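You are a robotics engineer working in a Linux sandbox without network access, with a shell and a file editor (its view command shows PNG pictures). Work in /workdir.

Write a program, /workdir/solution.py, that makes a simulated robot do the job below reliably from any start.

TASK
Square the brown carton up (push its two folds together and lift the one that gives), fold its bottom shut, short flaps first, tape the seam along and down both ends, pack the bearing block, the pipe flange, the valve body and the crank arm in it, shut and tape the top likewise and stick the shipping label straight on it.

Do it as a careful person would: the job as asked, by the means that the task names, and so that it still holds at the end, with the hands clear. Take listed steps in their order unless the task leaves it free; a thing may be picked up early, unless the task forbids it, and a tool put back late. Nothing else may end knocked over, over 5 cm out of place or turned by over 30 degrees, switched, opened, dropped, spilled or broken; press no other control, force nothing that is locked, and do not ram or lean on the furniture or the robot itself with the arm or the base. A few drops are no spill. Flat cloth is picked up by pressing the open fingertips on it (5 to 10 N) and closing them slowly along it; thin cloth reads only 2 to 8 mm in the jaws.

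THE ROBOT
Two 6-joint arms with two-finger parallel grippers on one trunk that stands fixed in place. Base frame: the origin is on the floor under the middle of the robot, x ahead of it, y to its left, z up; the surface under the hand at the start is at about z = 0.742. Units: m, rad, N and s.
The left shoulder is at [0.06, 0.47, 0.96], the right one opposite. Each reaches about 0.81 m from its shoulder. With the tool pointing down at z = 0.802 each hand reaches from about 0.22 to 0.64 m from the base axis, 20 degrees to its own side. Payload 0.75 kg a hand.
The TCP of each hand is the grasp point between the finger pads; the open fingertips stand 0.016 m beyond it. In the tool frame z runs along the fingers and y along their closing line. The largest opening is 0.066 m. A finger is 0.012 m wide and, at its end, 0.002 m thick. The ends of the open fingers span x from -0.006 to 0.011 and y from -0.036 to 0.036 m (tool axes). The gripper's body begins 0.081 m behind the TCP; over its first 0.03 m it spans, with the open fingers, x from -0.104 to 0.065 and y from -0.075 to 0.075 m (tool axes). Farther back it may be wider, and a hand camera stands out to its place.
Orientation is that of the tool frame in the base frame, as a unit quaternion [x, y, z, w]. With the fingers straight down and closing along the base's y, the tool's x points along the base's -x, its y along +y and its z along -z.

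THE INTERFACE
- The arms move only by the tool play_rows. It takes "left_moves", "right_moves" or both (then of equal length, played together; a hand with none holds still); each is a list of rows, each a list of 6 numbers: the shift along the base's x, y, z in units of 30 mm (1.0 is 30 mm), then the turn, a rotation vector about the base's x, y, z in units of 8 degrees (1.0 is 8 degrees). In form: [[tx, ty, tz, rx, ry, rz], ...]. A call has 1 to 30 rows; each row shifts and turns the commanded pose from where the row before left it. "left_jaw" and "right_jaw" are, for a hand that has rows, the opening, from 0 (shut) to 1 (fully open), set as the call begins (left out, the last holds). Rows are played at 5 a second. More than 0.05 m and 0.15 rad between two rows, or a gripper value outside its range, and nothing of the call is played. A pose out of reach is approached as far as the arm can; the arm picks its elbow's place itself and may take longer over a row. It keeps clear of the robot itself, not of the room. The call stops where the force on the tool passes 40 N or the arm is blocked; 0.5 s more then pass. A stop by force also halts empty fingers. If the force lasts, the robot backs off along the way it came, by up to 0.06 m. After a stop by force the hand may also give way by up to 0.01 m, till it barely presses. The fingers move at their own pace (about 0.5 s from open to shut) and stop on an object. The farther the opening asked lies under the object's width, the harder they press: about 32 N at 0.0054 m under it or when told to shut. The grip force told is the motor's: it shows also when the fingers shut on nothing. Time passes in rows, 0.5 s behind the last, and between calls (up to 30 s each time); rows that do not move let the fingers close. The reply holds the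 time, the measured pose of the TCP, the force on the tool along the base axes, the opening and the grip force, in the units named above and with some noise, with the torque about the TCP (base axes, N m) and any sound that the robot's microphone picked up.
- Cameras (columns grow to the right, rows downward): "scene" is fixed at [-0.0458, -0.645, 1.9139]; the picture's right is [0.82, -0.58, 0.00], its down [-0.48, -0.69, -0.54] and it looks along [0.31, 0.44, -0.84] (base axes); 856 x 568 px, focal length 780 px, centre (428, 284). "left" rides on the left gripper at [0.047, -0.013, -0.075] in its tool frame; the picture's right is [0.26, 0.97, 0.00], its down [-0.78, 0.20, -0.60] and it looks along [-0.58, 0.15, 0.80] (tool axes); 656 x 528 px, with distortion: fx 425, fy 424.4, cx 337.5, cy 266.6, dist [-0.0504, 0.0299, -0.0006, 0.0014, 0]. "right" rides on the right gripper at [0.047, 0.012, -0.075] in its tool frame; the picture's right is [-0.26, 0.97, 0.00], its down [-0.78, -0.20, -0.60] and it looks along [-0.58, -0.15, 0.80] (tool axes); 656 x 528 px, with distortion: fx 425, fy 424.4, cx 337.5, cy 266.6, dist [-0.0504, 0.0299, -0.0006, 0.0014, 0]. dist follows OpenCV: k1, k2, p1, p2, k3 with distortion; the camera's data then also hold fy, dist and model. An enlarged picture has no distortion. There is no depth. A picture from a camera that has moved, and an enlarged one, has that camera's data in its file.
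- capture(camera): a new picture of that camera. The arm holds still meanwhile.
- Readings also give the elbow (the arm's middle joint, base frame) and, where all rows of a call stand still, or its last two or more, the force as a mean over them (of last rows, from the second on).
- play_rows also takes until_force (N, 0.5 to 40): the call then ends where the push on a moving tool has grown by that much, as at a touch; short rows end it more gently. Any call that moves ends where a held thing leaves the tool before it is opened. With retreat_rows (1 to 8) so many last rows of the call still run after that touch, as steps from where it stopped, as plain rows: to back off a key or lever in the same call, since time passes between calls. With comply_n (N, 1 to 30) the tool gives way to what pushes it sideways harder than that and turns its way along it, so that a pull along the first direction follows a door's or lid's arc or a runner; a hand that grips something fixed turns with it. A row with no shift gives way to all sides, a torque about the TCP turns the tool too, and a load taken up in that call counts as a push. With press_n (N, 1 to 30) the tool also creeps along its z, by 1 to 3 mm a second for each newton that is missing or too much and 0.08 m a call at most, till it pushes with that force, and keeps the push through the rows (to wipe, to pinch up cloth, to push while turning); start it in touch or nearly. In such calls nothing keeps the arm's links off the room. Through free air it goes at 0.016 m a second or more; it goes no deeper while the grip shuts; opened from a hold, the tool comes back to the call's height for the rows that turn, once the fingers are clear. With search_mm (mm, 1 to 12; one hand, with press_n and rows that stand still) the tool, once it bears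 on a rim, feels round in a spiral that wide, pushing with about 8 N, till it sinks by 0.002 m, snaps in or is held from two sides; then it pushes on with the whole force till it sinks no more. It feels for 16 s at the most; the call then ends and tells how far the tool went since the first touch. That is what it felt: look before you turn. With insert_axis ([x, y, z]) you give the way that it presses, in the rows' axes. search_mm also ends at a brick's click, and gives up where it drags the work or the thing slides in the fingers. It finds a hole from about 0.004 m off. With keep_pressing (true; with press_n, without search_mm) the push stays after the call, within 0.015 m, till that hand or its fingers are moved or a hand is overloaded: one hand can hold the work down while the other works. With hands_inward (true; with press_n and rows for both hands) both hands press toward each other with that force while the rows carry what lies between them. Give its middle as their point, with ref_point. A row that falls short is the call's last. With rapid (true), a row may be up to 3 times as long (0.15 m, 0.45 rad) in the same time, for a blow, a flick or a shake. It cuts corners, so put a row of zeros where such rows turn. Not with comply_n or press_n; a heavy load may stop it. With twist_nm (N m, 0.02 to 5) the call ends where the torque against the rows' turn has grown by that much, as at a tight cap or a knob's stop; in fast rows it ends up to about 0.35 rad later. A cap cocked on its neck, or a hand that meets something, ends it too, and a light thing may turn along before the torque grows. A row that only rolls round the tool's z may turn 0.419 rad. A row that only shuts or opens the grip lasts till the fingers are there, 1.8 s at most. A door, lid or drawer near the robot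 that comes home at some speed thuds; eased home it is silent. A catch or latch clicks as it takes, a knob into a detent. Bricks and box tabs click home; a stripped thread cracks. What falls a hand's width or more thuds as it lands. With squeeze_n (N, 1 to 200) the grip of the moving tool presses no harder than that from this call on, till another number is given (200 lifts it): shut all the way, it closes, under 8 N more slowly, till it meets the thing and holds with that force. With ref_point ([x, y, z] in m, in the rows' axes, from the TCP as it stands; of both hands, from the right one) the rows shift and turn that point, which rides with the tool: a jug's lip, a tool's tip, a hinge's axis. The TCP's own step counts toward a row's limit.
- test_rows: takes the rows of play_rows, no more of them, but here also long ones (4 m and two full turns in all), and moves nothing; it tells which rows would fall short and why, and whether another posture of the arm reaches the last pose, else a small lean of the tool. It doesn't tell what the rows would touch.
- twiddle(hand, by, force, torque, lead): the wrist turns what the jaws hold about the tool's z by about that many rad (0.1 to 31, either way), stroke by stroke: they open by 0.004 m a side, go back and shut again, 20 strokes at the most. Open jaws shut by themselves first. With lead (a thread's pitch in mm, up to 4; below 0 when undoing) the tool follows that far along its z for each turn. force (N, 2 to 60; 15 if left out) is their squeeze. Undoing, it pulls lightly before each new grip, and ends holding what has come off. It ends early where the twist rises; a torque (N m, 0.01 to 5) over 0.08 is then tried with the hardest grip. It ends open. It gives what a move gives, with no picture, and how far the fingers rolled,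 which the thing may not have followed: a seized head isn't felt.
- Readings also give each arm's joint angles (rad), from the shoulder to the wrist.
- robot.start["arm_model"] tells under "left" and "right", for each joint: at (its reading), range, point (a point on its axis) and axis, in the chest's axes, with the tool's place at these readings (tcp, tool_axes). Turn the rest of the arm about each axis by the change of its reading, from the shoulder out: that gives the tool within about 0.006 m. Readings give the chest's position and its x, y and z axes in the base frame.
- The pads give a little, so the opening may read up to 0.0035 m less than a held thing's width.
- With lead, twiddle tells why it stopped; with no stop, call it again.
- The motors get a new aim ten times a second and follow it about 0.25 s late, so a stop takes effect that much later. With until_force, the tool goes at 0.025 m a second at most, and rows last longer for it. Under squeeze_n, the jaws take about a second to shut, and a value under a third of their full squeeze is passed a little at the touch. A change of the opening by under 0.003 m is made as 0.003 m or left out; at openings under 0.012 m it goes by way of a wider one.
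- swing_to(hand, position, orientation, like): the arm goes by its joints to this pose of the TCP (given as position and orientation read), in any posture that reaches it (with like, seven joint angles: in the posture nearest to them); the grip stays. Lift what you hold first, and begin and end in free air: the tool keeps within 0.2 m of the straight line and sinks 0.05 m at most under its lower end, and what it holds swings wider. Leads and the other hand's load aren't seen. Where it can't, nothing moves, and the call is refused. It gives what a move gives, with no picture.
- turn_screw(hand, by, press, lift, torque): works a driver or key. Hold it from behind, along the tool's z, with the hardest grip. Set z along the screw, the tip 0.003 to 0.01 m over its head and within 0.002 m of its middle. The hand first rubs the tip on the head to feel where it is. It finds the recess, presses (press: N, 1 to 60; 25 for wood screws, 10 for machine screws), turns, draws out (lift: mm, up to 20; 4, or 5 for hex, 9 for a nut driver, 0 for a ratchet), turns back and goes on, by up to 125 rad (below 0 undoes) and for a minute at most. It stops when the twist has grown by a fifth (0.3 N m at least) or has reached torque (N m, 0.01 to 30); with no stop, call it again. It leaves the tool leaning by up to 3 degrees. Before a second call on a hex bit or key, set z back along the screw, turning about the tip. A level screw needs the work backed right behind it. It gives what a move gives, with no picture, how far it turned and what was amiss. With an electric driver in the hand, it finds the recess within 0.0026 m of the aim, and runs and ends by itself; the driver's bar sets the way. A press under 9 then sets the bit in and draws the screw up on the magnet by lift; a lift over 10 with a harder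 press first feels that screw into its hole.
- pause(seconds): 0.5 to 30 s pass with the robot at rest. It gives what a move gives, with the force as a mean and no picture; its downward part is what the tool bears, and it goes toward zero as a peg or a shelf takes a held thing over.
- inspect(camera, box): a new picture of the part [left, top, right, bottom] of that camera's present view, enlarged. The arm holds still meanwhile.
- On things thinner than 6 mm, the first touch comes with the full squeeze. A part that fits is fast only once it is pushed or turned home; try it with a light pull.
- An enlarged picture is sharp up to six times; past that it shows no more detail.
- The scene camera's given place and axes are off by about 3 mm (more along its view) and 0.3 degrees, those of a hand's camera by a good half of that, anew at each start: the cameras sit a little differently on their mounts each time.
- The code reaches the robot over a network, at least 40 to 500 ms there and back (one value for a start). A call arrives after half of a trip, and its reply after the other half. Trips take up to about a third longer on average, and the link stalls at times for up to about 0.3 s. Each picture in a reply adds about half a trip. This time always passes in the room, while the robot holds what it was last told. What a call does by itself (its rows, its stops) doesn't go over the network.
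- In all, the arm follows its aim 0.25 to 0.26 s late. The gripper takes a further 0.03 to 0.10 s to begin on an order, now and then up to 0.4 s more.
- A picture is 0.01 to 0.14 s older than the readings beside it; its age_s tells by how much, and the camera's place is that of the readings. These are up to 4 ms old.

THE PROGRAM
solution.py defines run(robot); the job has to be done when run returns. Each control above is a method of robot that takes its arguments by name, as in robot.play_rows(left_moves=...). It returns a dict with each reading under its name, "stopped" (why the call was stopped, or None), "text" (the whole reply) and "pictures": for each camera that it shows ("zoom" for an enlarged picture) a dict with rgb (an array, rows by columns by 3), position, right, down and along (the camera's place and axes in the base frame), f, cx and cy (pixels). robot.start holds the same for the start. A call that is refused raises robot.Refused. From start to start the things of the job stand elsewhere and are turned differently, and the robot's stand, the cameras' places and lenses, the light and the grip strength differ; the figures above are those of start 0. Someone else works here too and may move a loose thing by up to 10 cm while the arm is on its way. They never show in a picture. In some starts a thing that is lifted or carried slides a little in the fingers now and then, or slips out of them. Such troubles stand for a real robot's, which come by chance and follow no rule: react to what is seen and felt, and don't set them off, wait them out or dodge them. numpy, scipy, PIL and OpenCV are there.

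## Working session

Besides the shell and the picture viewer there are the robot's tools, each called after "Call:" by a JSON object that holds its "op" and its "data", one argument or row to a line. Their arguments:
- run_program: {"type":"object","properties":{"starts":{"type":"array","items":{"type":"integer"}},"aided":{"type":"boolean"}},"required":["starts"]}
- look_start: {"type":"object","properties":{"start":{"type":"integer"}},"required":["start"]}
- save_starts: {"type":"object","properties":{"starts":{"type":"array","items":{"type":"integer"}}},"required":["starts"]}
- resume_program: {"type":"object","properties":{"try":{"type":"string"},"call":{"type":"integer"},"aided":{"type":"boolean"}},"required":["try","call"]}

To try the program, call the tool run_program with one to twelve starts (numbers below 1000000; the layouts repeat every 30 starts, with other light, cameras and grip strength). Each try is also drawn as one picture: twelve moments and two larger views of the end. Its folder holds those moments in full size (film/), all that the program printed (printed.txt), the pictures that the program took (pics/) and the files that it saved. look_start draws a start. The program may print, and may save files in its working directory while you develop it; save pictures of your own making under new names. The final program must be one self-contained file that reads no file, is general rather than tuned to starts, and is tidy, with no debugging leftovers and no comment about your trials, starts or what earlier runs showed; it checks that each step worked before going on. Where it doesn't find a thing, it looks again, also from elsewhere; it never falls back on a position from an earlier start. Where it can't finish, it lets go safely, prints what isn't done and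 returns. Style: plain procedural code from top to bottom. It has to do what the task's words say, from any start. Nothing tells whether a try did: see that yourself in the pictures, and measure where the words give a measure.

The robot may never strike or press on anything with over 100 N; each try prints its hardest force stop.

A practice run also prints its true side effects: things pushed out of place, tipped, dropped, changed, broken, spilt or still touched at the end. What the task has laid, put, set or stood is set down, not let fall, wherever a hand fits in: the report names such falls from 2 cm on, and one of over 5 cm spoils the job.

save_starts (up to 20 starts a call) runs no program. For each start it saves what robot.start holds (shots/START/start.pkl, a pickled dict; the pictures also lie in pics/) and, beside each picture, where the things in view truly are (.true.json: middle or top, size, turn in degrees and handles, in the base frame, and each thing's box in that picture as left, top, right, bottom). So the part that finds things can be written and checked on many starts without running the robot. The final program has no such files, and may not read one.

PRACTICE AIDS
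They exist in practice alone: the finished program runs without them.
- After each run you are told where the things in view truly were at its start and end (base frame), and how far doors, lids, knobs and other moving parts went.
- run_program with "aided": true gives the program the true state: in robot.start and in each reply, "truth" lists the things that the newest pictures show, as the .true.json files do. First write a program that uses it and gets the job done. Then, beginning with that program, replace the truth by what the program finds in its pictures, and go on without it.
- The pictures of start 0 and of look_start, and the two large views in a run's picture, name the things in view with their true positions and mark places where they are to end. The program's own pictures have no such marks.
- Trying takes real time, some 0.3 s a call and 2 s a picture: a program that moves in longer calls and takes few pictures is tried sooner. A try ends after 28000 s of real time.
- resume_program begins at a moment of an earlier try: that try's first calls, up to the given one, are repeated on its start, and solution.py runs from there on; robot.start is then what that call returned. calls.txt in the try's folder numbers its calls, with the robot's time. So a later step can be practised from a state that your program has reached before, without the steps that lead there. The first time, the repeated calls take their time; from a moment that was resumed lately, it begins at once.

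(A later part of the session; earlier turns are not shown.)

Call:
{"op": "run_program", "data": {
  "starts": [122,139,142,143,146,147,149,135,124,144,127,141],
  "aided": true
}}

```text
start 122: the program ran to its end; ended at 1541 s after 939 calls; force stops 0; side effects: none; picture: runs/118_start122/film.png
truly, at the start (base frame, m): brown carton middle [0.43, 0.025, 0.744], turned -90.0 degrees; bearing block middle [0.435, 0.369, 0.754], turned -28.0 degrees; brown carton inside top [0.385, 0.025, 0.82], turned -90.0 degrees; pipe flange middle [0.273, -0.281, 0.757], turned -61.0 degrees; valve body middle [0.286, 0.367, 0.757], turned -24.0 degrees; crank arm middle [0.311, -0.532, 0.752], turned -16.0 degrees; shipping label middle [0.45, 0.26, 0.815], turned -90.0 degrees; brown carton back bottom flap middle [0.341, -0.125, 0.753], turned to 0.0 degrees (shut 90.0, open 0.0); brown carton back wall middle [0.43, -0.125, 0.753], turned to 178.0 degrees (shut 90.0, open 0.0); brown carton back top flap middle [0.519, -0.125, 0.753], turned to 0.0 degrees (shut 90.0, open 0.0); brown carton front bottom flap middle [0.341, 0.025, 0.744], turned to 0.0 degrees (shut 90.0, open 0.0); brown carton left bottom flap middle [0.345, 0.06, 0.75], turned to 0.0 degrees (shut 90.0, open 0.0); brown carton left wall middle [0.43, 0.06, 0.75], turned to 2.0 degrees (shut 90.0, open 0.0); brown carton front top flap middle [0.519, 0.025, 0.744], turned to 0.0 degrees (shut 90.0, open 0.0); label feeder middle [0.476, 0.26, 0.777], turned -90.0 degrees; red tape gun middle [0.519, -0.376, 0.769], turned 10.0 degrees
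truly, at the end (base frame, m): brown carton middle [0.386, 0.039, 0.794], turned -26.0 degrees; shipping label middle [0.371, 0.002, 0.847], turned -116.0 degrees; label feeder middle [0.475, 0.261, 0.777], turned -91.0 degrees; red tape gun middle [0.51, -0.371, 0.769], turned 28.0 degrees; brown carton back wall middle [0.32, -0.1, 0.794], turned to 90.7 degrees (shut 90.0, open 0.0); brown carton back top flap middle [0.337, -0.066, 0.845], turned to 89.4 degrees (shut 90.0, open 0.0); brown carton right top flap middle [0.419, -0.063, 0.841], turned to 90.0 degrees (shut 90.0, open 0.0); brown carton right wall middle [0.454, -0.08, 0.794], turned to 89.3 degrees (shut 90.0, open 0.0); brown carton left top flap middle [0.287, 0.002, 0.841], turned to 90.0 degrees (shut 90.0, open 0.0); brown carton left wall middle [0.252, 0.018, 0.794], turned to 89.3 degrees (shut 90.0, open 0.0); brown carton front top flap middle [0.369, 0.004, 0.845], turned to 90.3 degrees (shut 90.0, open 0.0)
truly, parts that move: brown carton back bottom flap turns from 90 (shut) to 0 (open) degrees: 0 at the start, 0 to 90.4 on the way, 90 at the end; brown carton back wall turns from 90 (shut) to 0 (open) degrees: 178 at the start, 45 to 178 on the way, 90.7 at the end; brown carton back top flap turns from 90 (shut) to 0 (open) degrees: 0 at the start, -79.6 to 90.3 on the way, 89.4 at the end; brown carton front bottom flap turns from 90 (shut) to 0 (open) degrees: 0 at the start, -5.7 to 90.3 on the way, 90 at the end; brown carton left bottom flap turns from 90 (shut) to 0 (open) degrees: 0 at the start, 0 to 141.3 on the way, 89.7 at the end; brown carton left wall turns from 90 (shut) to 0 (open) degrees: 2 at the start, 2 to 135 on the way, 89.3 at the end; brown carton front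 top flap turns from 90 (shut) to 0 (open) degrees: 0 at the start, -83.7 to 90.3 on the way, 90.3 at the end; brown carton left top flap turns from 90 (shut) to 0 (open) degrees: 0 at the start, 0 to 138.6 on the way, 90 at the end
the crank arm isn't in the jaws
the crank arm isn't in the jaws

start 139: the program ran to its end; ended at 1474 s after 862 calls; force stops 0; side effects: none; picture: runs/118_start139/film.png
truly, at the start (base frame, m): brown carton middle [0.43, 0.075, 0.744], turned -90.0 degrees; bearing block middle [0.3, 0.312, 0.754], turned -170.0 degrees; brown carton inside top [0.385, 0.075, 0.82], turned -90.0 degrees; pipe flange middle [0.315, -0.28, 0.756], turned -94.0 degrees; valve body middle [0.292, 0.485, 0.757], turned 31.0 degrees; crank arm middle [0.296, -0.436, 0.752], turned 48.0 degrees; shipping label middle [0.45, 0.31, 0.815], turned -90.0 degrees; brown carton back bottom flap middle [0.341, -0.075, 0.753], turned to 0.0 degrees (shut 90.0, open 0.0); label feeder middle [0.476, 0.31, 0.777], turned -90.0 degrees; brown carton back wall middle [0.43, -0.075, 0.753], turned to 178.0 degrees (shut 90.0, open 0.0); brown carton front bottom flap middle [0.341, 0.075, 0.744], turned to 0.0 degrees (shut 90.0, open 0.0); brown carton left bottom flap middle [0.345, 0.11, 0.75], turned to 0.0 degrees (shut 90.0, open 0.0); brown carton back top flap middle [0.519, -0.075, 0.753], turned to 0.0 degrees (shut 90.0, open 0.0); brown carton left wall middle [0.43, 0.11, 0.75], turned to 2.0 degrees (shut 90.0, open 0.0); brown carton left top flap middle [0.515, 0.11, 0.75], turned to 0.0 degrees (shut 90.0, open 0.0); brown carton front top flap middle [0.519, 0.075, 0.744], turned to 0.0 degrees (shut 90.0, open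 0.0)
truly, at the end (base frame, m): brown carton middle [0.381, 0.032, 0.794], turned -25.0 degrees; shipping label middle [0.367, -0.006, 0.847], turned -115.0 degrees; label feeder middle [0.476, 0.31, 0.777], turned -90.0 degrees; brown carton back wall middle [0.32, -0.109, 0.794], turned to 91.4 degrees (shut 90.0, open 0.0); red tape gun middle [0.523, -0.336, 0.769], turned 1.0 degrees; brown carton back top flap middle [0.336, -0.074, 0.845], turned to 89.8 degrees (shut 90.0, open 0.0); brown carton right wall middle [0.452, -0.085, 0.794], turned to 88.6 degrees (shut 90.0, open 0.0); brown carton left top flap middle [0.284, -0.007, 0.841], turned to 90.0 degrees (shut 90.0, open 0.0); brown carton front top flap middle [0.365, -0.003, 0.845], turned to 90.3 degrees (shut 90.0, open 0.0); brown carton left wall middle [0.249, 0.008, 0.794], turned to 88.6 degrees (shut 90.0, open 0.0)
truly, parts that move: brown carton back bottom flap turns from 90 (shut) to 0 (open) degrees: 0 at the start, -0.1 to 90.4 on the way, 90 at the end; brown carton back wall turns from 90 (shut) to 0 (open) degrees: 178 at the start, 45 to 178 on the way, 91.4 at the end; brown carton front bottom flap turns from 90 (shut) to 0 (open) degrees: 0 at the start, 0 to 90.3 on the way, 90 at the end; brown carton left bottom flap turns from 90 (shut) to 0 (open) degrees: 0 at the start, 0 to 148.3 on the way, 89.7 at the end; brown carton back top flap turns from 90 (shut) to 0 (open) degrees: 0 at the start, -79.4 to 90.4 on the way, 89.8 at the end; brown carton left wall turns from 90 (shut) to 0 (open) degrees: 2 at the start, 2 to 135 on the way, 88.6 at the end; brown carton left top flap turns from 90 (shut) to 0 (open) degrees: 0 at the start, 0 to 138.7 on the way, 90 at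 the end; brown carton front top flap turns from 90 (shut) to 0 (open) degrees: 0 at the start, -84.2 to 90.4 on the way, 90.3 at the end

start 142: the program ran to its end; ended at 1314 s after 846 calls; force stops 1, the hardest at 43 N; side effects: none; picture: runs/118_start142/film.png
truly, at the start (base frame, m): brown carton middle [0.415, 0.032, 0.744], turned -88.0 degrees; bearing block middle [0.253, 0.259, 0.754], turned -123.0 degrees; brown carton inside top [0.37, 0.031, 0.82], turned -88.0 degrees; pipe flange middle [0.241, -0.305, 0.756], turned -159.0 degrees; valve body middle [0.29, 0.429, 0.757], turned 100.0 degrees; crank arm middle [0.232, -0.454, 0.752], turned 74.0 degrees; shipping label middle [0.4, 0.31, 0.815], turned -90.0 degrees; label feeder middle [0.426, 0.31, 0.777], turned -90.0 degrees; brown carton back bottom flap middle [0.33, -0.12, 0.753], turned to 0.0 degrees (shut 90.0, open 0.0); brown carton front bottom flap middle [0.326, 0.03, 0.744], turned to 0.0 degrees (shut 90.0, open 0.0); brown carton left wall middle [0.414, 0.067, 0.75], turned to 2.0 degrees (shut 90.0, open 0.0); brown carton back wall middle [0.419, -0.118, 0.753], turned to 178.0 degrees (shut 90.0, open 0.0); brown carton left bottom flap middle [0.329, 0.065, 0.75], turned to 0.0 degrees (shut 90.0, open 0.0); brown carton left top flap middle [0.499, 0.07, 0.75], turned to 0.0 degrees (shut 90.0, open 0.0); brown carton front top flap middle [0.504, 0.035, 0.744], turned to 0.0 degrees (shut 90.0, open 0.0); brown carton back top flap middle [0.508, -0.115, 0.753], turned to 0.0 degrees (shut 90.0, open 0.0)
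truly, at the end (base frame, m): brown carton middle [0.37, 0.04, 0.794], turned -23.0 degrees; shipping label middle [0.355, 0.001, 0.847], turned -114.0 degrees; label feeder middle [0.426, 0.31, 0.777], turned -90.0 degrees; red tape gun middle [0.475, -0.333, 0.769], turned -4.0 degrees; brown carton back wall middle [0.312, -0.102, 0.794], turned to 91.0 degrees (shut 90.0, open 0.0); brown carton back top flap middle [0.327, -0.067, 0.845], turned to 89.9 degrees (shut 90.0, open 0.0); brown carton right top flap middle [0.408, -0.06, 0.84], turned to 92.0 degrees (shut 90.0, open 0.0); brown carton right wall middle [0.444, -0.075, 0.794], turned to 89.0 degrees (shut 90.0, open 0.0); brown carton back bottom flap middle [0.327, -0.067, 0.744], turned to 90.0 degrees (shut 90.0, open 0.0); brown carton left top flap middle [0.274, -0.001, 0.841], turned to 90.0 degrees (shut 90.0, open 0.0); brown carton front top flap middle [0.355, 0.005, 0.845], turned to 90.3 degrees (shut 90.0, open 0.0); brown carton left wall middle [0.238, 0.013, 0.794], turned to 89.0 degrees (shut 90.0, open 0.0)
truly, parts that move: brown carton back bottom flap turns from 90 (shut) to 0 (open) degrees: 0 at the start, 0 to 90.3 on the way, 90 at the end; brown carton front bottom flap turns from 90 (shut) to 0 (open) degrees: 0 at the start, -6 to 90.3 on the way, 90 at the end; brown carton left wall turns from 90 (shut) to 0 (open) degrees: 2 at the start, 2 to 135 on the way, 89 at the end; brown carton back wall turns from 90 (shut) to 0 (open) degrees: 178 at the start, 45 to 178 on the way, 91 at the end; brown carton left bottom flap turns from 90 (shut) to 0 (open) degrees: 0 at the start, 0 to 149.6 on the way, 89.7 at the end; brown carton left top flap turns from 90 (shut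) to 0 (open) degrees: 0 at the start, 0 to 138.6 on the way, 90 at the end; brown carton front top flap turns from 90 (shut) to 0 (open) degrees: 0 at the start, -82.3 to 90.4 on the way, 90.3 at the end; brown carton back top flap turns from 90 (shut) to 0 (open) degrees: 0 at the start, -81 to 90.4 on the way, 89.9 at the end
the arms were stopped in row 3 (right hand): the force on the tool passed its limit at 43 N (the readings are from after the stop); the commanded pose is now the measured one
it found no way there; nothing moved

start 143: the program ran to its end; ended at 1454 s after 885 calls; force stops 0; side effects: none; picture: runs/118_start143/film.png
truly, at the start (base frame, m): brown carton middle [0.392, 0.085, 0.744], turned -90.0 degrees; bearing block middle [0.326, 0.352, 0.754], turned -139.0 degrees; brown carton inside top [0.348, 0.085, 0.82], turned -90.0 degrees; pipe flange middle [0.32, -0.349, 0.756], turned 12.0 degrees; valve body middle [0.495, 0.447, 0.757], turned -19.0 degrees; crank arm middle [0.325, -0.44, 0.752], turned -29.0 degrees; shipping label middle [0.443, 0.329, 0.815], turned -101.0 degrees; brown carton back bottom flap middle [0.305, -0.066, 0.753], turned to 0.0 degrees (shut 90.0, open 0.0); brown carton back wall middle [0.394, -0.065, 0.753], turned to 178.0 degrees (shut 90.0, open 0.0); brown carton back top flap middle [0.482, -0.064, 0.753], turned to 0.0 degrees (shut 90.0, open 0.0); brown carton front bottom flap middle [0.304, 0.084, 0.744], turned to 0.0 degrees (shut 90.0, open 0.0); brown carton left bottom flap middle [0.307, 0.119, 0.75], turned to 0.0 degrees (shut 90.0, open 0.0); brown carton left wall middle [0.392, 0.12, 0.75], turned to 2.0 degrees (shut 90.0, open 0.0); brown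 carton front top flap middle [0.481, 0.086, 0.744], turned to 0.0 degrees (shut 90.0, open 0.0); brown carton left top flap middle [0.477, 0.121, 0.75], turned to 0.0 degrees (shut 90.0, open 0.0); label feeder middle [0.468, 0.324, 0.777], turned -101.0 degrees
truly, at the end (base frame, m): brown carton middle [0.369, 0.017, 0.794], turned -26.0 degrees; shipping label middle [0.354, -0.021, 0.847], turned -116.0 degrees; label feeder middle [0.468, 0.324, 0.777], turned -101.0 degrees; brown carton back wall middle [0.307, -0.123, 0.794], turned to 92.3 degrees (shut 90.0, open 0.0); brown carton back top flap middle [0.324, -0.089, 0.845], turned to 89.7 degrees (shut 90.0, open 0.0); brown carton right top flap middle [0.404, -0.087, 0.838], turned to 94.4 degrees (shut 90.0, open 0.0); red tape gun middle [0.561, -0.348, 0.769], turned -5.0 degrees; brown carton right wall middle [0.439, -0.102, 0.794], turned to 87.7 degrees (shut 90.0, open 0.0); brown carton left top flap middle [0.273, -0.02, 0.841], turned to 90.0 degrees (shut 90.0, open 0.0); brown carton front top flap middle [0.353, -0.017, 0.845], turned to 90.3 degrees (shut 90.0, open 0.0); brown carton left wall middle [0.238, -0.004, 0.794], turned to 87.7 degrees (shut 90.0, open 0.0)
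truly, parts that move: brown carton back bottom flap turns from 90 (shut) to 0 (open) degrees: 0 at the start, -1.6 to 90.3 on the way, 90 at the end; brown carton back wall turns from 90 (shut) to 0 (open) degrees: 178 at the start, 45 to 178 on the way, 92.3 at the end; brown carton back top flap turns from 90 (shut) to 0 (open) degrees: 0 at the start, -81.8 to 90.4 on the way, 89.7 at the end; brown carton front bottom flap turns from 90 (shut) to 0 (open) degrees: 0 at the start, -3.3 to 90.3 on the way, 90 at the end; brown carton left bottom flap turns from 90 (shut) to 0 (open) degrees: 0 at the start, 0 to 148.1 on the way, 89.7 at the end; brown carton left wall turns from 90 (shut) to 0 (open) degrees: 2 at the start, 2 to 135 on the way, 87.7 at the end; brown carton front top flap turns from 90 (shut) to 0 (open) degrees: 0 at the start, -85.1 to 90.4 on the way, 90.3 at the end; brown carton left top flap turns from 90 (shut) to 0 (open) degrees: 0 at the start, 0 to 138.6 on the way, 90 at the end

start 146: the program ran to its end; ended at 1448 s after 871 calls; force stops 0; side effects: none; picture: runs/118_start146/film.png
truly, at the start (base frame, m): brown carton middle [0.427, -0.051, 0.744], turned -75.0 degrees; bearing block middle [0.389, 0.364, 0.754], turned 95.0 degrees; brown carton inside top [0.384, -0.063, 0.82], turned -75.0 degrees; pipe flange middle [0.344, -0.329, 0.756], turned -77.0 degrees; valve body middle [0.291, 0.335, 0.757], turned 54.0 degrees; crank arm middle [0.331, -0.485, 0.752], turned 72.0 degrees; shipping label middle [0.508, 0.27, 0.815], turned -92.0 degrees; brown carton back bottom flap middle [0.379, -0.219, 0.753], turned to 0.0 degrees (shut 90.0, open 0.0); brown carton front bottom flap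 middle [0.341, -0.074, 0.744], turned to 0.0 degrees (shut 90.0, open 0.0); brown carton left bottom flap middle [0.336, -0.039, 0.75], turned to 0.0 degrees (shut 90.0, open 0.0); brown carton right bottom flap middle [0.392, -0.252, 0.746], turned to -0.0 degrees (shut 90.0, open 0.0); brown carton back wall middle [0.465, -0.196, 0.753], turned to 178.0 degrees (shut 90.0, open 0.0); brown carton left wall middle [0.418, -0.017, 0.75], turned to 2.0 degrees (shut 90.0, open 0.0); brown carton right wall middle [0.474, -0.23, 0.746], turned to 2.0 degrees (shut 90.0, open 0.0); brown carton left top flap middle [0.5, 0.005, 0.75], turned to 0.0 degrees (shut 90.0, open 0.0); label feeder middle [0.534, 0.269, 0.777], turned -92.0 degrees
truly, at the end (base frame, m): brown carton middle [0.376, 0.034, 0.794], turned -24.0 degrees; shipping label middle [0.362, -0.004, 0.847], turned -114.0 degrees; brown carton back wall middle [0.315, -0.107, 0.794], turned to 91.3 degrees (shut 90.0, open 0.0); brown carton back top flap middle [0.331, -0.073, 0.845], turned to 89.9 degrees (shut 90.0, open 0.0); label feeder middle [0.534, 0.269, 0.777], turned -92.0 degrees; brown carton right top flap middle [0.412, -0.068, 0.841], turned to 90.0 degrees (shut 90.0, open 0.0); red tape gun middle [0.56, -0.412, 0.769], turned -12.0 degrees; brown carton right wall middle [0.447, -0.083, 0.794], turned to 88.7 degrees (shut 90.0, open 0.0); brown carton left top flap middle [0.279, -0.006, 0.841], turned to 90.0 degrees (shut 90.0, open 0.0); brown carton front top flap middle [0.36, -0.001, 0.845], turned to 90.3 degrees (shut 90.0, open 0.0); brown carton left wall middle [0.244, 0.009, 0.794], turned to 88.7 degrees (shut 90.0, open 0.0)
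truly, parts that move: brown carton back bottom flap turns from 90 (shut) to 0 (open) degrees: 0 at the start, -0.1 to 90.4 on the way, 90 at the end; brown carton front bottom flap turns from 90 (shut) to 0 (open) degrees: 0 at the start, 0 to 90.3 on the way, 90 at the end; brown carton left bottom flap turns from 90 (shut) to 0 (open) degrees: 0 at the start, 0 to 142.9 on the way, 89.7 at the end; brown carton right bottom flap turns from 90 (shut) to 0 (open) degrees: -0 at the start, -0 to 146.2 on the way, 89.7 at the end; brown carton back wall turns from 90 (shut) to 0 (open) degrees: 178 at the start, 45 to 178 on the way, 91.3 at the end; brown carton left wall turns from 90 (shut) to 0 (open) degrees: 2 at the start, 2 to 135 on the way, 88.7 at the end; brown carton right wall turns from 90 (shut) to 0 (open) degrees: 2 at the start, 2 to 135 on the way, 88.7 at the end; brown carton left top flap turns from 90 (shut) to 0 (open) degrees: 0 at the start, 0 to 138.7 on the way, 90 at the end

start 147: the program ran to its end; ended at 1320 s after 855 calls; force stops 0; side effects: none; picture: runs/118_start147/film.png
truly, at the start (base frame, m): brown carton middle [0.474, 0.079, 0.744], turned -81.0 degrees; bearing block middle [0.392, 0.278, 0.754], turned 165.0 degrees; brown carton inside top [0.43, 0.072, 0.82], turned -81.0 degrees; pipe flange middle [0.403, -0.336, 0.756], turned -175.0 degrees; valve body middle [0.373, 0.424, 0.757], turned -136.0 degrees; crank arm middle [0.518, -0.498, 0.752], turned -121.0 degrees; shipping label middle [0.512, 0.334, 0.815], turned -81.0 degrees; brown carton back bottom flap middle [0.409, -0.083, 0.753], turned to 0.0 degrees (shut 90.0, open 0.0); brown carton right bottom flap middle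 [0.419, -0.117, 0.746], turned to -0.0 degrees (shut 90.0, open 0.0); brown carton left bottom flap middle [0.385, 0.1, 0.75], turned to 0.0 degrees (shut 90.0, open 0.0); brown carton back wall middle [0.497, -0.07, 0.753], turned to 178.0 degrees (shut 90.0, open 0.0); brown carton right wall middle [0.503, -0.104, 0.746], turned to 2.0 degrees (shut 90.0, open 0.0); brown carton front bottom flap middle [0.386, 0.065, 0.744], turned to 0.0 degrees (shut 90.0, open 0.0); brown carton left wall middle [0.468, 0.113, 0.75], turned to 2.0 degrees (shut 90.0, open 0.0); brown carton back top flap middle [0.585, -0.056, 0.753], turned to 0.0 degrees (shut 90.0, open 0.0); brown carton right top flap middle [0.587, -0.091, 0.746], turned to -0.0 degrees (shut 90.0, open 0.0)
truly, at the end (base frame, m): brown carton middle [0.416, 0.025, 0.794], turned -23.0 degrees; shipping label middle [0.403, -0.016, 0.847], turned -113.0 degrees; brown carton back wall middle [0.361, -0.118, 0.794], turned to 92.3 degrees (shut 90.0, open 0.0); label feeder middle [0.538, 0.339, 0.777], turned -81.0 degrees; brown carton back top flap middle [0.376, -0.083, 0.845], turned to 90.0 degrees (shut 90.0, open 0.0); brown carton right top flap middle [0.456, -0.077, 0.841], turned to 90.0 degrees (shut 90.0, open 0.0); brown carton left top flap middle [0.322, -0.016, 0.841], turned to 90.0 degrees (shut 90.0, open 0.0); brown carton right wall middle [0.492, -0.091, 0.794], turned to 87.7 degrees (shut 90.0, open 0.0); brown carton front top flap middle [0.401, -0.01, 0.845], turned to 90.3 degrees (shut 90.0, open 0.0); red tape gun middle [0.625, -0.356, 0.769], turned -7.0 degrees; brown carton left wall middle [0.286, -0.003, 0.794], turned to 87.7 degrees (shut 90.0, open 0.0)
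truly, parts that move: brown carton back bottom flap turns from 90 (shut) to 0 (open) degrees: 0 at the start, -2 to 90.3 on the way, 90 at the end; brown carton right bottom flap turns from 90 (shut) to 0 (open) degrees: -0 at the start, -0 to 149.2 on the way, 89.7 at the end; brown carton left bottom flap turns from 90 (shut) to 0 (open) degrees: 0 at the start, 0 to 148 on the way, 89.7 at the end; brown carton back wall turns from 90 (shut) to 0 (open) degrees: 178 at the start, 45 to 178 on the way, 92.3 at the end; brown carton right wall turns from 90 (shut) to 0 (open) degrees: 2 at the start, 2 to 135 on the way, 87.7 at the end; brown carton front bottom flap turns from 90 (shut) to 0 (open) degrees: 0 at the start, -1.5 to 90.3 on the way, 90 at the end; brown carton left wall turns from 90 (shut) to 0 (open) degrees: 2 at the start, 2 to 135 on the way, 87.7 at the end; brown carton back top flap turns from 90 (shut) to 0 (open) degrees: 0 at the start, -81.3 to 90.3 on the way, 90 at the end

start 149: the program ran to its end; ended at 1405 s after 836 calls; force stops 0; side effects: none; picture: runs/118_start149/film.png
truly, at the start (base frame, m): brown carton middle [0.415, 0.073, 0.744], turned -104.0 degrees; bearing block middle [0.35, 0.312, 0.754], turned 95.0 degrees; brown carton inside top [0.371, 0.084, 0.82], turned -104.0 degrees; pipe flange middle [0.313, -0.284, 0.756], turned 83.0 degrees; valve body middle [0.368, 0.42, 0.757], turned -100.0 degrees; crank arm middle [0.31, -0.409, 0.752], turned -141.0 degrees; shipping label middle [0.452, 0.304, 0.815], turned -94.0 degrees; label feeder middle [0.478, 0.302, 0.777], turned -94.0 degrees; brown carton left bottom flap middle [0.341, 0.128, 0.75], turned to 0.0 degrees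 (shut 90.0, open 0.0); brown carton back bottom flap middle [0.291, -0.05, 0.753], turned to 0.0 degrees (shut 90.0, open 0.0); brown carton left wall middle [0.423, 0.107, 0.75], turned to 2.0 degrees (shut 90.0, open 0.0); brown carton front bottom flap middle [0.328, 0.095, 0.744], turned to 0.0 degrees (shut 90.0, open 0.0); brown carton back wall middle [0.377, -0.072, 0.753], turned to 178.0 degrees (shut 90.0, open 0.0); brown carton left top flap middle [0.506, 0.086, 0.75], turned to 0.0 degrees (shut 90.0, open 0.0); brown carton back top flap middle [0.463, -0.094, 0.753], turned to 0.0 degrees (shut 90.0, open 0.0); brown carton front top flap middle [0.501, 0.051, 0.744], turned to 0.0 degrees (shut 90.0, open 0.0)
truly, at the end (base frame, m): brown carton middle [0.394, 0.045, 0.794], turned -27.0 degrees; shipping label middle [0.381, 0.008, 0.847], turned -117.0 degrees; label feeder middle [0.478, 0.302, 0.777], turned -94.0 degrees; red tape gun middle [0.53, -0.351, 0.769], turned 29.0 degrees; brown carton back wall middle [0.327, -0.094, 0.794], turned to 91.1 degrees (shut 90.0, open 0.0); brown carton back top flap middle [0.344, -0.06, 0.845], turned to 89.5 degrees (shut 90.0, open 0.0); brown carton right top flap middle [0.426, -0.058, 0.841], turned to 90.0 degrees (shut 90.0, open 0.0); brown carton left top flap middle [0.295, 0.009, 0.841], turned to 90.0 degrees (shut 90.0, open 0.0); brown carton left wall middle [0.261, 0.026, 0.794], turned to 88.9 degrees (shut 90.0, open 0.0); brown carton front top flap middle [0.377, 0.011, 0.845], turned to 90.3 degrees (shut 90.0, open 0.0); brown carton right wall middle [0.46, -0.075, 0.794], turned to 88.9 degrees (shut 90.0, open 0.0)
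truly, parts that move: brown carton left bottom flap turns from 90 (shut) to 0 (open) degrees: 0 at the start, 0 to 143.7 on the way, 89.7 at the end; brown carton back bottom flap turns from 90 (shut) to 0 (open) degrees: 0 at the start, 0 to 90.3 on the way, 90 at the end; brown carton left wall turns from 90 (shut) to 0 (open) degrees: 2 at the start, 2 to 135 on the way, 88.9 at the end; brown carton front bottom flap turns from 90 (shut) to 0 (open) degrees: 0 at the start, 0 to 90.3 on the way, 90 at the end; brown carton back wall turns from 90 (shut) to 0 (open) degrees: 178 at the start, 45 to 178 on the way, 91.1 at the end; brown carton left top flap turns from 90 (shut) to 0 (open) degrees: 0 at the start, 0 to 143.9 on the way, 90 at the end; brown carton back top flap turns from 90 (shut) to 0 (open) degrees: 0 at the start, -78.7 to 90.3 on the way, 89.5 at the end; brown carton front top flap turns from 90 (shut) to 0 (open) degrees: 0 at the start, -80.2 to 90.3 on the way, 90.3 at the end

start 135: the program ran to its end; ended at 1571 s after 874 calls; force stops 0; side effects: none; picture: runs/118_start135/film.png
truly, at the start (base frame, m): brown carton middle [0.404, -0.089, 0.744], turned -55.0 degrees; bearing block middle [0.323, 0.258, 0.754], turned 107.0 degrees; brown carton inside top [0.367, -0.114, 0.82], turned -55.0 degrees; pipe flange middle [0.304, -0.331, 0.756], turned 169.0 degrees; valve body middle [0.486, 0.381, 0.757], turned 149.0 degrees; crank arm middle [0.332, -0.436, 0.752], turned 93.0 degrees; shipping label middle [0.405, 0.26, 0.815], turned -92.0 degrees; brown carton back bottom flap middle [0.418, -0.262, 0.753], turned to 0.0 degrees (shut 90.0, open 0.0); brown carton back wall middle [0.49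, -0.211, 0.753], turned to 178.0 degrees (shut 90.0, open 0.0); brown carton front bottom flap middle [0.331, -0.14, 0.744], turned to 0.0 degrees (shut 90.0, open 0.0); brown carton left bottom flap middle [0.314, -0.109, 0.75], turned to 0.0 degrees (shut 90.0, open 0.0); brown carton left wall middle [0.383, -0.06, 0.75], turned to 2.0 degrees (shut 90.0, open 0.0); brown carton back top flap middle [0.563, -0.16, 0.753], turned to 0.0 degrees (shut 90.0, open 0.0); red tape gun middle [0.532, -0.377, 0.769], turned 13.0 degrees; brown carton front top flap middle [0.476, -0.037, 0.744], turned to 0.0 degrees (shut 90.0, open 0.0); brown carton left top flap middle [0.453, -0.011, 0.75], turned to 0.0 degrees (shut 90.0, open 0.0)
truly, at the end (base frame, m): brown carton middle [0.377, 0.04, 0.794], turned -21.0 degrees; shipping label middle [0.368, 0.002, 0.847], turned -111.0 degrees; label feeder middle [0.431, 0.259, 0.777], turned -92.0 degrees; brown carton back wall middle [0.325, -0.104, 0.794], turned to 91.2 degrees (shut 90.0, open 0.0); red tape gun middle [0.53, -0.361, 0.769], turned 28.0 degrees; brown carton back top flap middle [0.339, -0.069, 0.845], turned to 89.6 degrees (shut 90.0, open 0.0); brown carton right top flap middle [0.42, -0.059, 0.84], turned to 91.4 degrees (shut 90.0, open 0.0); brown carton left top flap middle [0.283, -0.005, 0.841], turned to 90.0 degrees (shut 90.0, open 0.0); brown carton right wall middle [0.456, -0.072, 0.794], turned to 88.8 degrees (shut 90.0, open 0.0); brown carton front top flap middle [0.364, 0.005, 0.845], turned to 90.3 degrees (shut 90.0, open 0.0); brown carton left wall middle [0.247, 0.008, 0.794], turned to 88.8 degrees (shut 90.0, open 0.0)
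truly, parts that move: brown carton back bottom flap turns from 90 (shut) to 0 (open) degrees: 0 at the start, -0.9 to 90.4 on the way, 89.9 at the end; brown carton back wall turns from 90 (shut) to 0 (open) degrees: 178 at the start, 45 to 178 on the way, 91.2 at the end; brown carton front bottom flap turns from 90 (shut) to 0 (open) degrees: 0 at the start, -1 to 90.4 on the way, 90 at the end; brown carton left bottom flap turns from 90 (shut) to 0 (open) degrees: 0 at the start, 0 to 150.1 on the way, 89.7 at the end; brown carton left wall turns from 90 (shut) to 0 (open) degrees: 2 at the start, 2 to 135 on the way, 88.8 at the end; brown carton back top flap turns from 90 (shut) to 0 (open) degrees: 0 at the start, -79.7 to 90.4 on the way, 89.6 at the end; brown carton front top flap turns from 90 (shut) to 0 (open) degrees: 0 at the start, -84.9 to 90.4 on the way, 90.3 at the end; brown carton left top flap turns from 90 (shut) to 0 (open) degrees: 0 at the start, 0 to 138.7 on the way, 90 at the end

start 124: the program ran to its end; ended at 312 s after 143 calls; force stops 0; side effects: none; picture: runs/118_start124/film.png
truly, at the start (base frame, m): brown carton middle [0.369, 0.056, 0.744], turned -82.0 degrees; bearing block middle [0.286, 0.263, 0.754], turned 142.0 degrees; brown carton inside top [0.325, 0.051, 0.82], turned -82.0 degrees; pipe flange middle [0.251, -0.331, 0.756], turned -84.0 degrees; valve body middle [0.288, 0.428, 0.757], turned 72.0 degrees; crank arm middle [0.245, -0.459, 0.752], turned 70.0 degrees; shipping label middle [0.469, 0.303, 0.815], turned -69.0 degrees; brown carton back bottom flap middle [0.301, -0.104, 0.753], turned to 0.0 degrees (shut 90.0, open 0.0); brown carton back wall middle [0.389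, -0.092, 0.753], turned to 178.0 degrees (shut 90.0, open 0.0); brown carton left wall middle [0.365, 0.091, 0.75], turned to 2.0 degrees (shut 90.0, open 0.0); label feeder middle [0.493, 0.312, 0.777], turned -69.0 degrees; brown carton back top flap middle [0.477, -0.08, 0.753], turned to 0.0 degrees (shut 90.0, open 0.0); brown carton left top flap middle [0.449, 0.103, 0.75], turned to 0.0 degrees (shut 90.0, open 0.0); brown carton left bottom flap middle [0.28, 0.08, 0.75], turned to 0.0 degrees (shut 90.0, open 0.0); brown carton front bottom flap middle [0.281, 0.045, 0.744], turned to 0.0 degrees (shut 90.0, open 0.0); brown carton front top flap middle [0.457, 0.068, 0.744], turned to 0.0 degrees (shut 90.0, open 0.0)
truly, at the end (base frame, m): bearing block middle [0.286, 0.263, 0.754], turned 142.0 degrees; brown carton inside top [0.325, 0.051, 0.82], turned -82.0 degrees; pipe flange middle [0.251, -0.331, 0.756], turned -84.0 degrees; valve body middle [0.288, 0.428, 0.757], turned 72.0 degrees; crank arm middle [0.245, -0.459, 0.752], turned 70.0 degrees; shipping label middle [0.469, 0.303, 0.815], turned -69.0 degrees; red tape gun middle [0.464, -0.369, 0.769], turned 20.0 degrees; label feeder middle [0.493, 0.312, 0.777], turned -69.0 degrees; brown carton right bottom flap middle [0.31, -0.138, 0.746], turned to -0.0 degrees (shut 90.0, open 0.0); brown carton back bottom flap middle [0.301, -0.104, 0.753], turned to 0.0 degrees (shut 90.0, open 0.0); brown carton right wall middle [0.394, -0.127, 0.746], turned to 2.0 degrees (shut 90.0, open 0.0); brown carton left bottom flap middle [0.28, 0.08, 0.75], turned to 0.0 degrees (shut 90.0, open 0.0); brown carton back wall middle [0.389, -0.092, 0.753], turned to 178.0 degrees (shut 90.0, open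 0.0); brown carton left wall middle [0.365, 0.091, 0.75], turned to 2.0 degrees (shut 90.0, open 0.0); brown carton left top flap middle [0.449, 0.103, 0.75], turned to 0.0 degrees (shut 90.0, open 0.0); brown carton right top flap middle [0.478, -0.116, 0.746], turned to -0.0 degrees (shut 90.0, open 0.0)
truly, parts that move: brown carton back bottom flap turns from 90 (shut) to 0 (open) degrees: 0 at the start, 0 to 0 on the way, 0 at the end; brown carton back wall turns from 90 (shut) to 0 (open) degrees: 178 at the start, 178 to 178 on the way, 178 at the end; brown carton left wall turns from 90 (shut) to 0 (open) degrees: 2 at the start, 2 to 2 on the way, 2 at the end; brown carton back top flap turns from 90 (shut) to 0 (open) degrees: 0 at the start, 0 to 0 on the way, 0 at the end; brown carton left top flap turns from 90 (shut) to 0 (open) degrees: 0 at the start, 0 to 0 on the way, 0 at the end; brown carton left bottom flap turns from 90 (shut) to 0 (open) degrees: 0 at the start, 0 to 0 on the way, 0 at the end; brown carton front bottom flap turns from 90 (shut) to 0 (open) degrees: 0 at the start, 0 to 0 on the way, 0 at the end; brown carton front top flap turns from 90 (shut) to 0 (open) degrees: 0 at the start, 0 to 0 on the way, 0 at the end
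FAILED seen Trouble("the flat carton can't be made out")

start 144: the program ran to its end; ended at 1296 s after 851 calls; force stops 0; side effects: none; picture: runs/118_start144/film.png
truly, at the start (base frame, m): brown carton middle [0.43, 0.014, 0.744], turned -71.0 degrees; bearing block middle [0.391, 0.261, 0.754], turned 82.0 degrees; brown carton inside top [0.387, 0.0, 0.82], turned -71.0 degrees; pipe flange middle [0.344, -0.342, 0.756], turned -103.0 degrees; valve body middle [0.382, 0.388, 0.757], turned 70.0 degrees; crank arm middle [0.331, -0.504, 0.752], turned 26.0 degrees; shipping label middle [0.506, 0.284, 0.815], turned -91.0 degrees; brown carton left bottom flap middle [0.338, 0.02, 0.75], turned to 0.0 degrees (shut 90.0, open 0.0); brown carton left wall middle [0.418, 0.048, 0.75], turned to 2.0 degrees (shut 90.0, open 0.0); brown carton front bottom flap middle [0.346, -0.014, 0.744], turned to 0.0 degrees (shut 90.0, open 0.0); brown carton left top flap middle [0.499, 0.075, 0.75], turned to 0.0 degrees (shut 90.0, open 0.0); brown carton back bottom flap middle [0.394, -0.156, 0.753], turned to 0.0 degrees (shut 90.0, open 0.0); brown carton front top flap middle [0.514, 0.043, 0.744], turned to 0.0 degrees (shut 90.0, open 0.0); label feeder middle [0.532, 0.283, 0.777], turned -91.0 degrees; brown carton back wall middle [0.478, -0.128, 0.753], turned to 178.0 degrees (shut 90.0, open 0.0); brown carton back top flap middle [0.562, -0.099, 0.753], turned to 0.0 degrees (shut 90.0, open 0.0)
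truly, at the end (base frame, m): brown carton middle [0.425, 0.03, 0.794], turned -27.0 degrees; shipping label middle [0.411, -0.008, 0.847], turned -117.0 degrees; label feeder middle [0.532, 0.283, 0.777], turned -91.0 degrees; brown carton back wall middle [0.361, -0.109, 0.794], turned to 92.2 degrees (shut 90.0, open 0.0); brown carton back top flap middle [0.378, -0.075, 0.845], turned to 89.9 degrees (shut 90.0, open 0.0); red tape gun middle [0.573, -0.396, 0.769], turned 26.0 degrees; brown carton right top flap middle [0.458, -0.074, 0.841], turned to 90.8 degrees (shut 90.0, open 0.0); brown carton left top flap middle [0.328, -0.005, 0.841], turned to 90.0 degrees (shut 90.0, open 0.0); brown carton right wall middle [0.493, -0.09, 0.794], turned to 87.8 degrees (shut 90.0, open 0.0); brown carton left wall middle [0.293, 0.011, 0.794], turned to 87.8 degrees (shut 90.0, open 0.0); brown carton front top flap middle [0.408, -0.004, 0.845], turned to 90.3 degrees (shut 90.0, open 0.0)
truly, parts that move: brown carton left bottom flap turns from 90 (shut) to 0 (open) degrees: 0 at the start, 0 to 145.1 on the way, 89.7 at the end; brown carton left wall turns from 90 (shut) to 0 (open) degrees: 2 at the start, 2 to 135 on the way, 87.8 at the end; brown carton front bottom flap turns from 90 (shut) to 0 (open) degrees: 0 at the start, -2 to 90.3 on the way, 90 at the end; brown carton left top flap turns from 90 (shut) to 0 (open) degrees: 0 at the start, 0 to 138.6 on the way, 90 at the end; brown carton back bottom flap turns from 90 (shut) to 0 (open) degrees: 0 at the start, -1.9 to 90.3 on the way, 90 at the end; brown carton front top flap turns from 90 (shut) to 0 (open) degrees: 0 at the start, -82.7 to 90.3 on the way, 90.3 at the end; brown carton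 back wall turns from 90 (shut) to 0 (open) degrees: 178 at the start, 45 to 178 on the way, 92.2 at the end; brown carton back top flap turns from 90 (shut) to 0 (open) degrees: 0 at the start, -81.6 to 90.4 on the way, 89.9 at the end

start 127: the program ran to its end; ended at 1489 s after 887 calls; force stops 0; side effects: none; picture: runs/118_start127/film.png
truly, at the start (base frame, m): brown carton middle [0.488, 0.025, 0.744], turned -101.0 degrees; bearing block middle [0.414, 0.215, 0.754], turned -1.0 degrees; brown carton inside top [0.444, 0.034, 0.82], turned -101.0 degrees; pipe flange middle [0.358, -0.292, 0.757], turned 63.0 degrees; valve body middle [0.463, 0.406, 0.757], turned 124.0 degrees; crank arm middle [0.371, -0.409, 0.752], turned -62.0 degrees; shipping label middle [0.511, 0.274, 0.815], turned -88.0 degrees; brown carton back bottom flap middle [0.373, -0.106, 0.753], turned to 0.0 degrees (shut 90.0, open 0.0); brown carton right bottom flap middle [0.371, -0.141, 0.746], turned to -0.0 degrees (shut 90.0, open 0.0); brown carton front bottom flap middle [0.401, 0.042, 0.744], turned to 0.0 degrees (shut 90.0, open 0.0); brown carton left bottom flap middle [0.411, 0.076, 0.75], turned to 0.0 degrees (shut 90.0, open 0.0); brown carton back wall middle [0.46, -0.122, 0.753], turned to 178.0 degrees (shut 90.0, open 0.0); brown carton right wall middle [0.454, -0.157, 0.746], turned to 2.0 degrees (shut 90.0, open 0.0); label feeder middle [0.537, 0.275, 0.777], turned -88.0 degrees; brown carton left wall middle [0.495, 0.06, 0.75], turned to 2.0 degrees (shut 90.0, open 0.0); brown carton back top flap middle [0.548, -0.138, 0.753], turned to 0.0 degrees (shut 90.0, open 0.0)
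truly, at the end (base frame, m): brown carton middle [0.458, 0.054, 0.794], turned -25.0 degrees; shipping label middle [0.443, 0.019, 0.847], turned -114.0 degrees; label feeder middle [0.537, 0.275, 0.777], turned -88.0 degrees; brown carton back wall middle [0.396, -0.087, 0.794], turned to 91.0 degrees (shut 90.0, open 0.0); brown carton back top flap middle [0.412, -0.052, 0.845], turned to 89.6 degrees (shut 90.0, open 0.0); red tape gun middle [0.587, -0.387, 0.769], turned 27.0 degrees; brown carton left top flap middle [0.36, 0.015, 0.841], turned to 90.0 degrees (shut 90.0, open 0.0); brown carton left wall middle [0.325, 0.03, 0.794], turned to 89.0 degrees (shut 90.0, open 0.0); brown carton front top flap middle [0.442, 0.019, 0.845], turned to 90.3 degrees (shut 90.0, open 0.0); brown carton right top flap middle [0.494, -0.047, 0.841], turned to 90.0 degrees (shut 90.0, open 0.0)
truly, parts that move: brown carton back bottom flap turns from 90 (shut) to 0 (open) degrees: 0 at the start, -1.4 to 90.3 on the way, 90 at the end; brown carton right bottom flap turns from 90 (shut) to 0 (open) degrees: -0 at the start, -0 to 147.1 on the way, 89.7 at the end; brown carton front bottom flap turns from 90 (shut) to 0 (open) degrees: 0 at the start, 0 to 90.3 on the way, 90 at the end; brown carton left bottom flap turns from 90 (shut) to 0 (open) degrees: 0 at the start, 0 to 142.9 on the way, 89.7 at the end; brown carton back wall turns from 90 (shut) to 0 (open) degrees: 178 at the start, 45 to 178 on the way, 91 at the end; brown carton right wall turns from 90 (shut) to 0 (open) degrees: 2 at the start, 2 to 135 on the way, 89 at the end; brown carton left wall turns from 90 (shut) to 0 (open) degrees: 2 at the start, 2 to 135 on the way, 89 at the end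; brown carton back top flap turns from 90 (shut) to 0 (open) degrees: 0 at the start, -80.1 to 90.3 on the way, 89.6 at the end

start 141: the program ran to its end; ended at 1340 s after 854 calls; force stops 0; side effects: none; picture: runs/118_start141/film.png
truly, at the start (base frame, m): brown carton middle [0.503, 0.02, 0.744], turned -105.0 degrees; bearing block middle [0.384, 0.289, 0.754], turned -172.0 degrees; brown carton inside top [0.46, 0.032, 0.82], turned -105.0 degrees; pipe flange middle [0.362, -0.301, 0.756], turned -126.0 degrees; valve body middle [0.484, 0.417, 0.757], turned 72.0 degrees; crank arm middle [0.373, -0.415, 0.752], turned -101.0 degrees; shipping label middle [0.496, 0.261, 0.815], turned -78.0 degrees; brown carton back bottom flap middle [0.378, -0.102, 0.753], turned to 0.0 degrees (shut 90.0, open 0.0); label feeder middle [0.522, 0.267, 0.777], turned -78.0 degrees; brown carton left bottom flap middle [0.43, 0.076, 0.75], turned to 0.0 degrees (shut 90.0, open 0.0); brown carton front bottom flap middle [0.417, 0.043, 0.744], turned to 0.0 degrees (shut 90.0, open 0.0); brown carton back wall middle [0.464, -0.124, 0.753], turned to 178.0 degrees (shut 90.0, open 0.0); brown carton left wall middle [0.512, 0.054, 0.75], turned to 2.0 degrees (shut 90.0, open 0.0); brown carton back top flap middle [0.55, -0.147, 0.753], turned to 0.0 degrees (shut 90.0, open 0.0); brown carton left top flap middle [0.594, 0.032, 0.75], turned to 0.0 degrees (shut 90.0, open 0.0); brown carton front top flap middle [0.588, -0.003, 0.744], turned to 0.0 degrees (shut 90.0, open 0.0)
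truly, at the end (base frame, m): brown carton middle [0.421, 0.029, 0.794], turned -25.0 degrees; shipping label middle [0.407, -0.009, 0.847], turned -115.0 degrees; label feeder middle [0.521, 0.267, 0.777], turned -79.0 degrees; brown carton back wall middle [0.361, -0.112, 0.794], turned to 92.4 degrees (shut 90.0, open 0.0); brown carton back top flap middle [0.377, -0.078, 0.845], turned to 89.8 degrees (shut 90.0, open 0.0); red tape gun middle [0.599, -0.426, 0.769], turned -15.0 degrees; brown carton left top flap middle [0.325, -0.009, 0.841], turned to 89.9 degrees (shut 90.0, open 0.0); brown carton right wall middle [0.492, -0.089, 0.794], turned to 87.6 degrees (shut 90.0, open 0.0); brown carton left wall middle [0.29, 0.006, 0.794], turned to 87.6 degrees (shut 90.0, open 0.0); brown carton front top flap middle [0.405, -0.005, 0.845], turned to 90.2 degrees (shut 90.0, open 0.0)
truly, parts that move: brown carton back bottom flap turns from 90 (shut) to 0 (open) degrees: 0 at the start, -3 to 90.3 on the way, 90 at the end; brown carton left bottom flap turns from 90 (shut) to 0 (open) degrees: 0 at the start, 0 to 143.5 on the way, 89.7 at the end; brown carton front bottom flap turns from 90 (shut) to 0 (open) degrees: 0 at the start, -1.4 to 90.3 on the way, 90 at the end; brown carton back wall turns from 90 (shut) to 0 (open) degrees: 178 at the start, 45 to 178 on the way, 92.4 at the end; brown carton left wall turns from 90 (shut) to 0 (open) degrees: 2 at the start, 2 to 135 on the way, 87.6 at the end; brown carton back top flap turns from 90 (shut) to 0 (open) degrees: 0 at the start, -79.8 to 90.3 on the way, 89.8 at the end; brown carton left top flap turns from 90 (shut) to 0 (open) degrees: 0 at the start, 0 to 138.6 on the way, 89.9 at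 the end; brown carton front top flap turns from 90 (shut) to 0 (open) degrees: 0 at the start, -87.6 to 90.3 on the way, 90.2 at the end
```

```bash
cd /workdir; cat runs/118_start124/log.txt | cut -c1-200 | head -70; cat src/survey.py; ls runs/118_start124/ runs/118_start124/pics | grep -v json | tr '\n' ' '
```

```text
guess [0.3722, 0.0526, 0.1047]
calibrated [0.3759, 0.0585, 0.1344] [0.96, 1.0, 0.99, 0.91, 0.97, 0.99, 1.0, 0.29, 0.41, 0.64, 0.48, 0.95, 0.7] [0.2427, 0.3502, -0.3795, -2.529, -0.0512, -0.8923] [1.0541, 0.1044, -0.2949, -2.0023, -
guess [0.3722, 0.0526, 0.1047]
calibrated [0.3762, 0.0585, 0.136] [0.97, 1.0, 0.98, 0.91, 0.92, 0.99, 0.99, 0.35, 0.54, 0.72, 0.89, 0.98, 0.55] [0.2098, 0.4433, -0.4943, -2.5466, -0.0143, -0.8212] [1.0267, 0.1542, -0.354, -2.0631, 
guess [0.3683, 0.0521, 0.1571]
calibrated [0.3763, 0.0583, 0.1355] [0.97, 0.99, 1.0, 0.93, 0.92, 0.99, 1.0, 0.75, 0.45, 0.96, 0.88, 0.95, 0.55] [0.2161, 0.4258, -0.4807, -2.5452, -0.0405, -0.8559] [1.0119, 0.2065, -0.4205, -2.0755,
!! FAILED seen Trouble("the flat carton can't be made out") 
FAILED None None None 
from motion import *

# ---------------------------------------------------------------- the flat carton and the calibration

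FLAT_FOLD = 2 * DEG
MAT_SIZE, BENCH_EDGE, HAND_CAMERA = vec(0.304, 0.423), 0.187, vec(0.047, 0, -0.075)
GRID_X, GRID_Y = np.arange(0.10, 0.80, 0.004), np.arange(-0.55, 0.45, 0.004)


def lying(x, y, yaw):
    """The carton on its front wall; at yaw 0 its top flaps point away from the robot."""
    return pose((x, y, MAT_Z + BOARD), rz(yaw - np.pi / 2))


def shift_grid(span, step):
    line = np.arange(-round(span / step), round(span / step) + 1) * step
    return np.array([(x, y, 0.0) for x in line for y in line])


def best_rectangle(score, size, yaws):
    """Middle and yaw of the rectangle that covers the most of a ground map."""
    best, cell = (-np.inf,), GRID_X[1] - GRID_X[0]
    half = int(np.hypot(*size) / 2 / cell) + 1
    X, Y = np.mgrid[-half:half + 1, -half:half + 1] * cell
    for yaw in yaws:
        along, across = X * np.cos(yaw) + Y * np.sin(yaw), Y * np.cos(yaw) - X * np.sin(yaw)
        inside = (np.abs(along) < size[0] / 2) & (np.abs(across) < size[1] / 2)
        total = cv2.filter2D(score, -1, inside.astype(np.float32) / inside.sum(), borderType=cv2.BORDER_CONSTANT)
        i, j = np.unravel_index(np.argmax(total), total.shape)
        if total[i, j] > best[0]:
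            best = (total[i, j], vec(GRID_X[i], GRID_Y[j]), yaw)
    return best[1:]


def mean_map(views, name, z):
    total, count = np.zeros((len(GRID_X), len(GRID_Y)), np.float32), 0
    for view in views:
        image, seen = ground_map(view, colour(view, name), z, GRID_X, GRID_Y)
        total, count = total + (2 * image - 1) * seen, count + seen
    return (total / np.maximum(count, 1)).astype(np.float32)


def flat_model(x):
    return [("card", carton_solids(lying(*x[:3]), FLAT_FOLD, {}))]


def guess_flat(views):
    middle, yaw = best_rectangle(mean_map(views, "card", 0.75), (0.25, 0.37), np.arange(-60, 61, 3) * DEG)
    return vec(*(middle + WIDTH / 2 * vec(-np.sin(yaw), np.cos(yaw))), yaw)


def viewing_pose(hand, target, distance, R):
    """The pose with these axes at which the free part of the hand's picture is centred on the target."""
    return pose(target - R @ (unit(vec(-0.42, 0.08 * SIDE[hand], 0.88)) * distance + HAND_CAMERA - 0.012 * SIDE[hand] * EY), R)


def survey_poses(hand, target):
    s, poses = SIDE[hand], []
    for tilt, towards, yaw, distance in ((15, 50, -75, 0.40), (35, 20, -100, 0.36), (10, 70, -25, 0.40), (40, 85, -40, 0.33),
                                         (25, 60, 25, 0.38), (20, 45, 70, 0.36)):
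        T = viewing_pose(hand, target, distance, leaning(tilt * DEG, -s * towards * DEG, np.pi / 2 + s * yaw * DEG))
        T[0, 3], T[2, 3] = np.clip(T[0, 3], 0.22, 0.5), max(T[2, 3], 0.92)
        while reach(hand, T) > 0.57:
            T = shifted(T, 0.01 * unit((shoulder(hand) - T[:3, 3]) * vec(1, 1, 0)))
        poses.append(T)
    return poses


def out_of_sight(S, hand, points):
    """A place to wait at which the arm hides the least of these points from the scene camera."""
    def hidden(T):
        mask = np.zeros_like(S["scene"]["hidden"])
        for solid in robot_solids(hand, arm_solutions(hand, T)[0], JAW):
            paint(mask, S["scene"], solid)
        return sample(mask, project(S["scene"], points)).mean()

    return min((shifted(parked(hand), (x, y * SIDE[hand], 0)) for x, y in ((0, 0), (0, 0.2), (0.2, 0.1), (-0.06, 0.3), (0.2, 0.25))), key=hidden)


def survey(S):
    """Find the flat carton and calibrate the cameras and the joints on it. Returns where its front wall lies."""
    travel(S, parked("left"), parked("right"), floor=0.9, jaws={hand: JAW for hand in HANDS})
    for _ in range(3):
        S["errors"], S["errors cov"], S["scene known"] = np.zeros(len(ERRORS_SPREAD)), np.diag(ERRORS_SPREAD ** 2), True
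        travel(S, **{hand: survey_poses(hand, vec(0.43, -0.04, MAT_Z))[0] for hand in HANDS}, floor=0.9)
        rest(S)
        S["scene"] = look(S, "scene")
        x = guess_flat([S["scene"]] + [look(S, hand) for hand in HANDS])
        note("guess", x)
        middle = at(lying(*x), (WIDTH / 2, 0, 0))
        travel(S, *(out_of_sight(S, hand, middle + shift_grid(0.2, 0.02)) for hand in HANDS), floor=0.9)
        rest(S)
        views = [look_closely(S, middle + block((-0.2, -0.27, 0), (0.2, 0.27, 0)))]
        for hand in HANDS:
            for T in survey_poses(hand, middle):
                travel(S, **{hand: T}, floor=0.88)
                rest(S)
                views.append(look(S, hand))
            travel(S, **{hand: parked(hand)}, floor=0.88)
        x, worst = calibrate(S, views, x)
        if worst > 0.45:
            break
    else:
        raise Trouble("the flat carton can't be made out")
    S["mat"] = best_rectangle(mean_map(views, "not bench", MAT_Z), MAT_SIZE, [0.0])[0]
    for hand in HANDS:
        resume_from_here(S, hand)
        anchor(S, hand)
    return x


def calibrate(S, views, x):
    """Returns the carton's place and the share of its outline that agrees in the view that agrees least."""
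    spread = S["errors cov"]
    x = fit_outlines(S, flat_model, x, (0.02, 0.02, 0.08), views, (50, 40, 30, 20, 12, 8, 5), 8, learn=True)[0]
    S["errors cov"] = spread
    x, _, counts = fit_outlines(S, flat_model, x, (0.02, 0.02, 0.08), views, (8, 5, 4, 4), learn=True)
    shares = (counts[:, 1] + 15) / (counts[:, 0] + 15)
    S["scene known"] = shares[0] > 0.85
    S["errors"][:6] *= S["scene known"]
    note("calibrated", x, np.round(shares, 2), S["errors"][6:12] / DEG, S["errors"][18:24] / DEG)
    return x, shares[1:].min()
runs/118_start124/: calls.txt film film.png log.txt pics printed.txt s_001_FAILED.png solution.py  runs/118_start124/pics: 000_left.png 000_right.png 000_scene.png 005_scene.png 006_left.png 007_right.png 011_zoom.png 015_left.png 019_left.png 023_left.png 027_left.png 032_left.png 036_left.png 042_right.png 046_right.png 050_right.png 054_right.png 058_right.png 062_right.png 068_scene.png 069_left.png 070_right.png 074_zoom.png 077_left.png 081_left.png 085_left.png 089_left.png 094_left.png 097_left.png 102_right.png 106_right.png 109_right.png 113_right.png 117_right.png 120_right.png 125_scene.png 126_left.png 127_right.png 130_zoom.png 134_left.png 137_left.png 141_left.png 144_left.png 149_left.png 152_left.png 157_right.png 160_right.png 163_right.png 167_right.png 170_right.png 174_right.png 176_zoom.png 
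```

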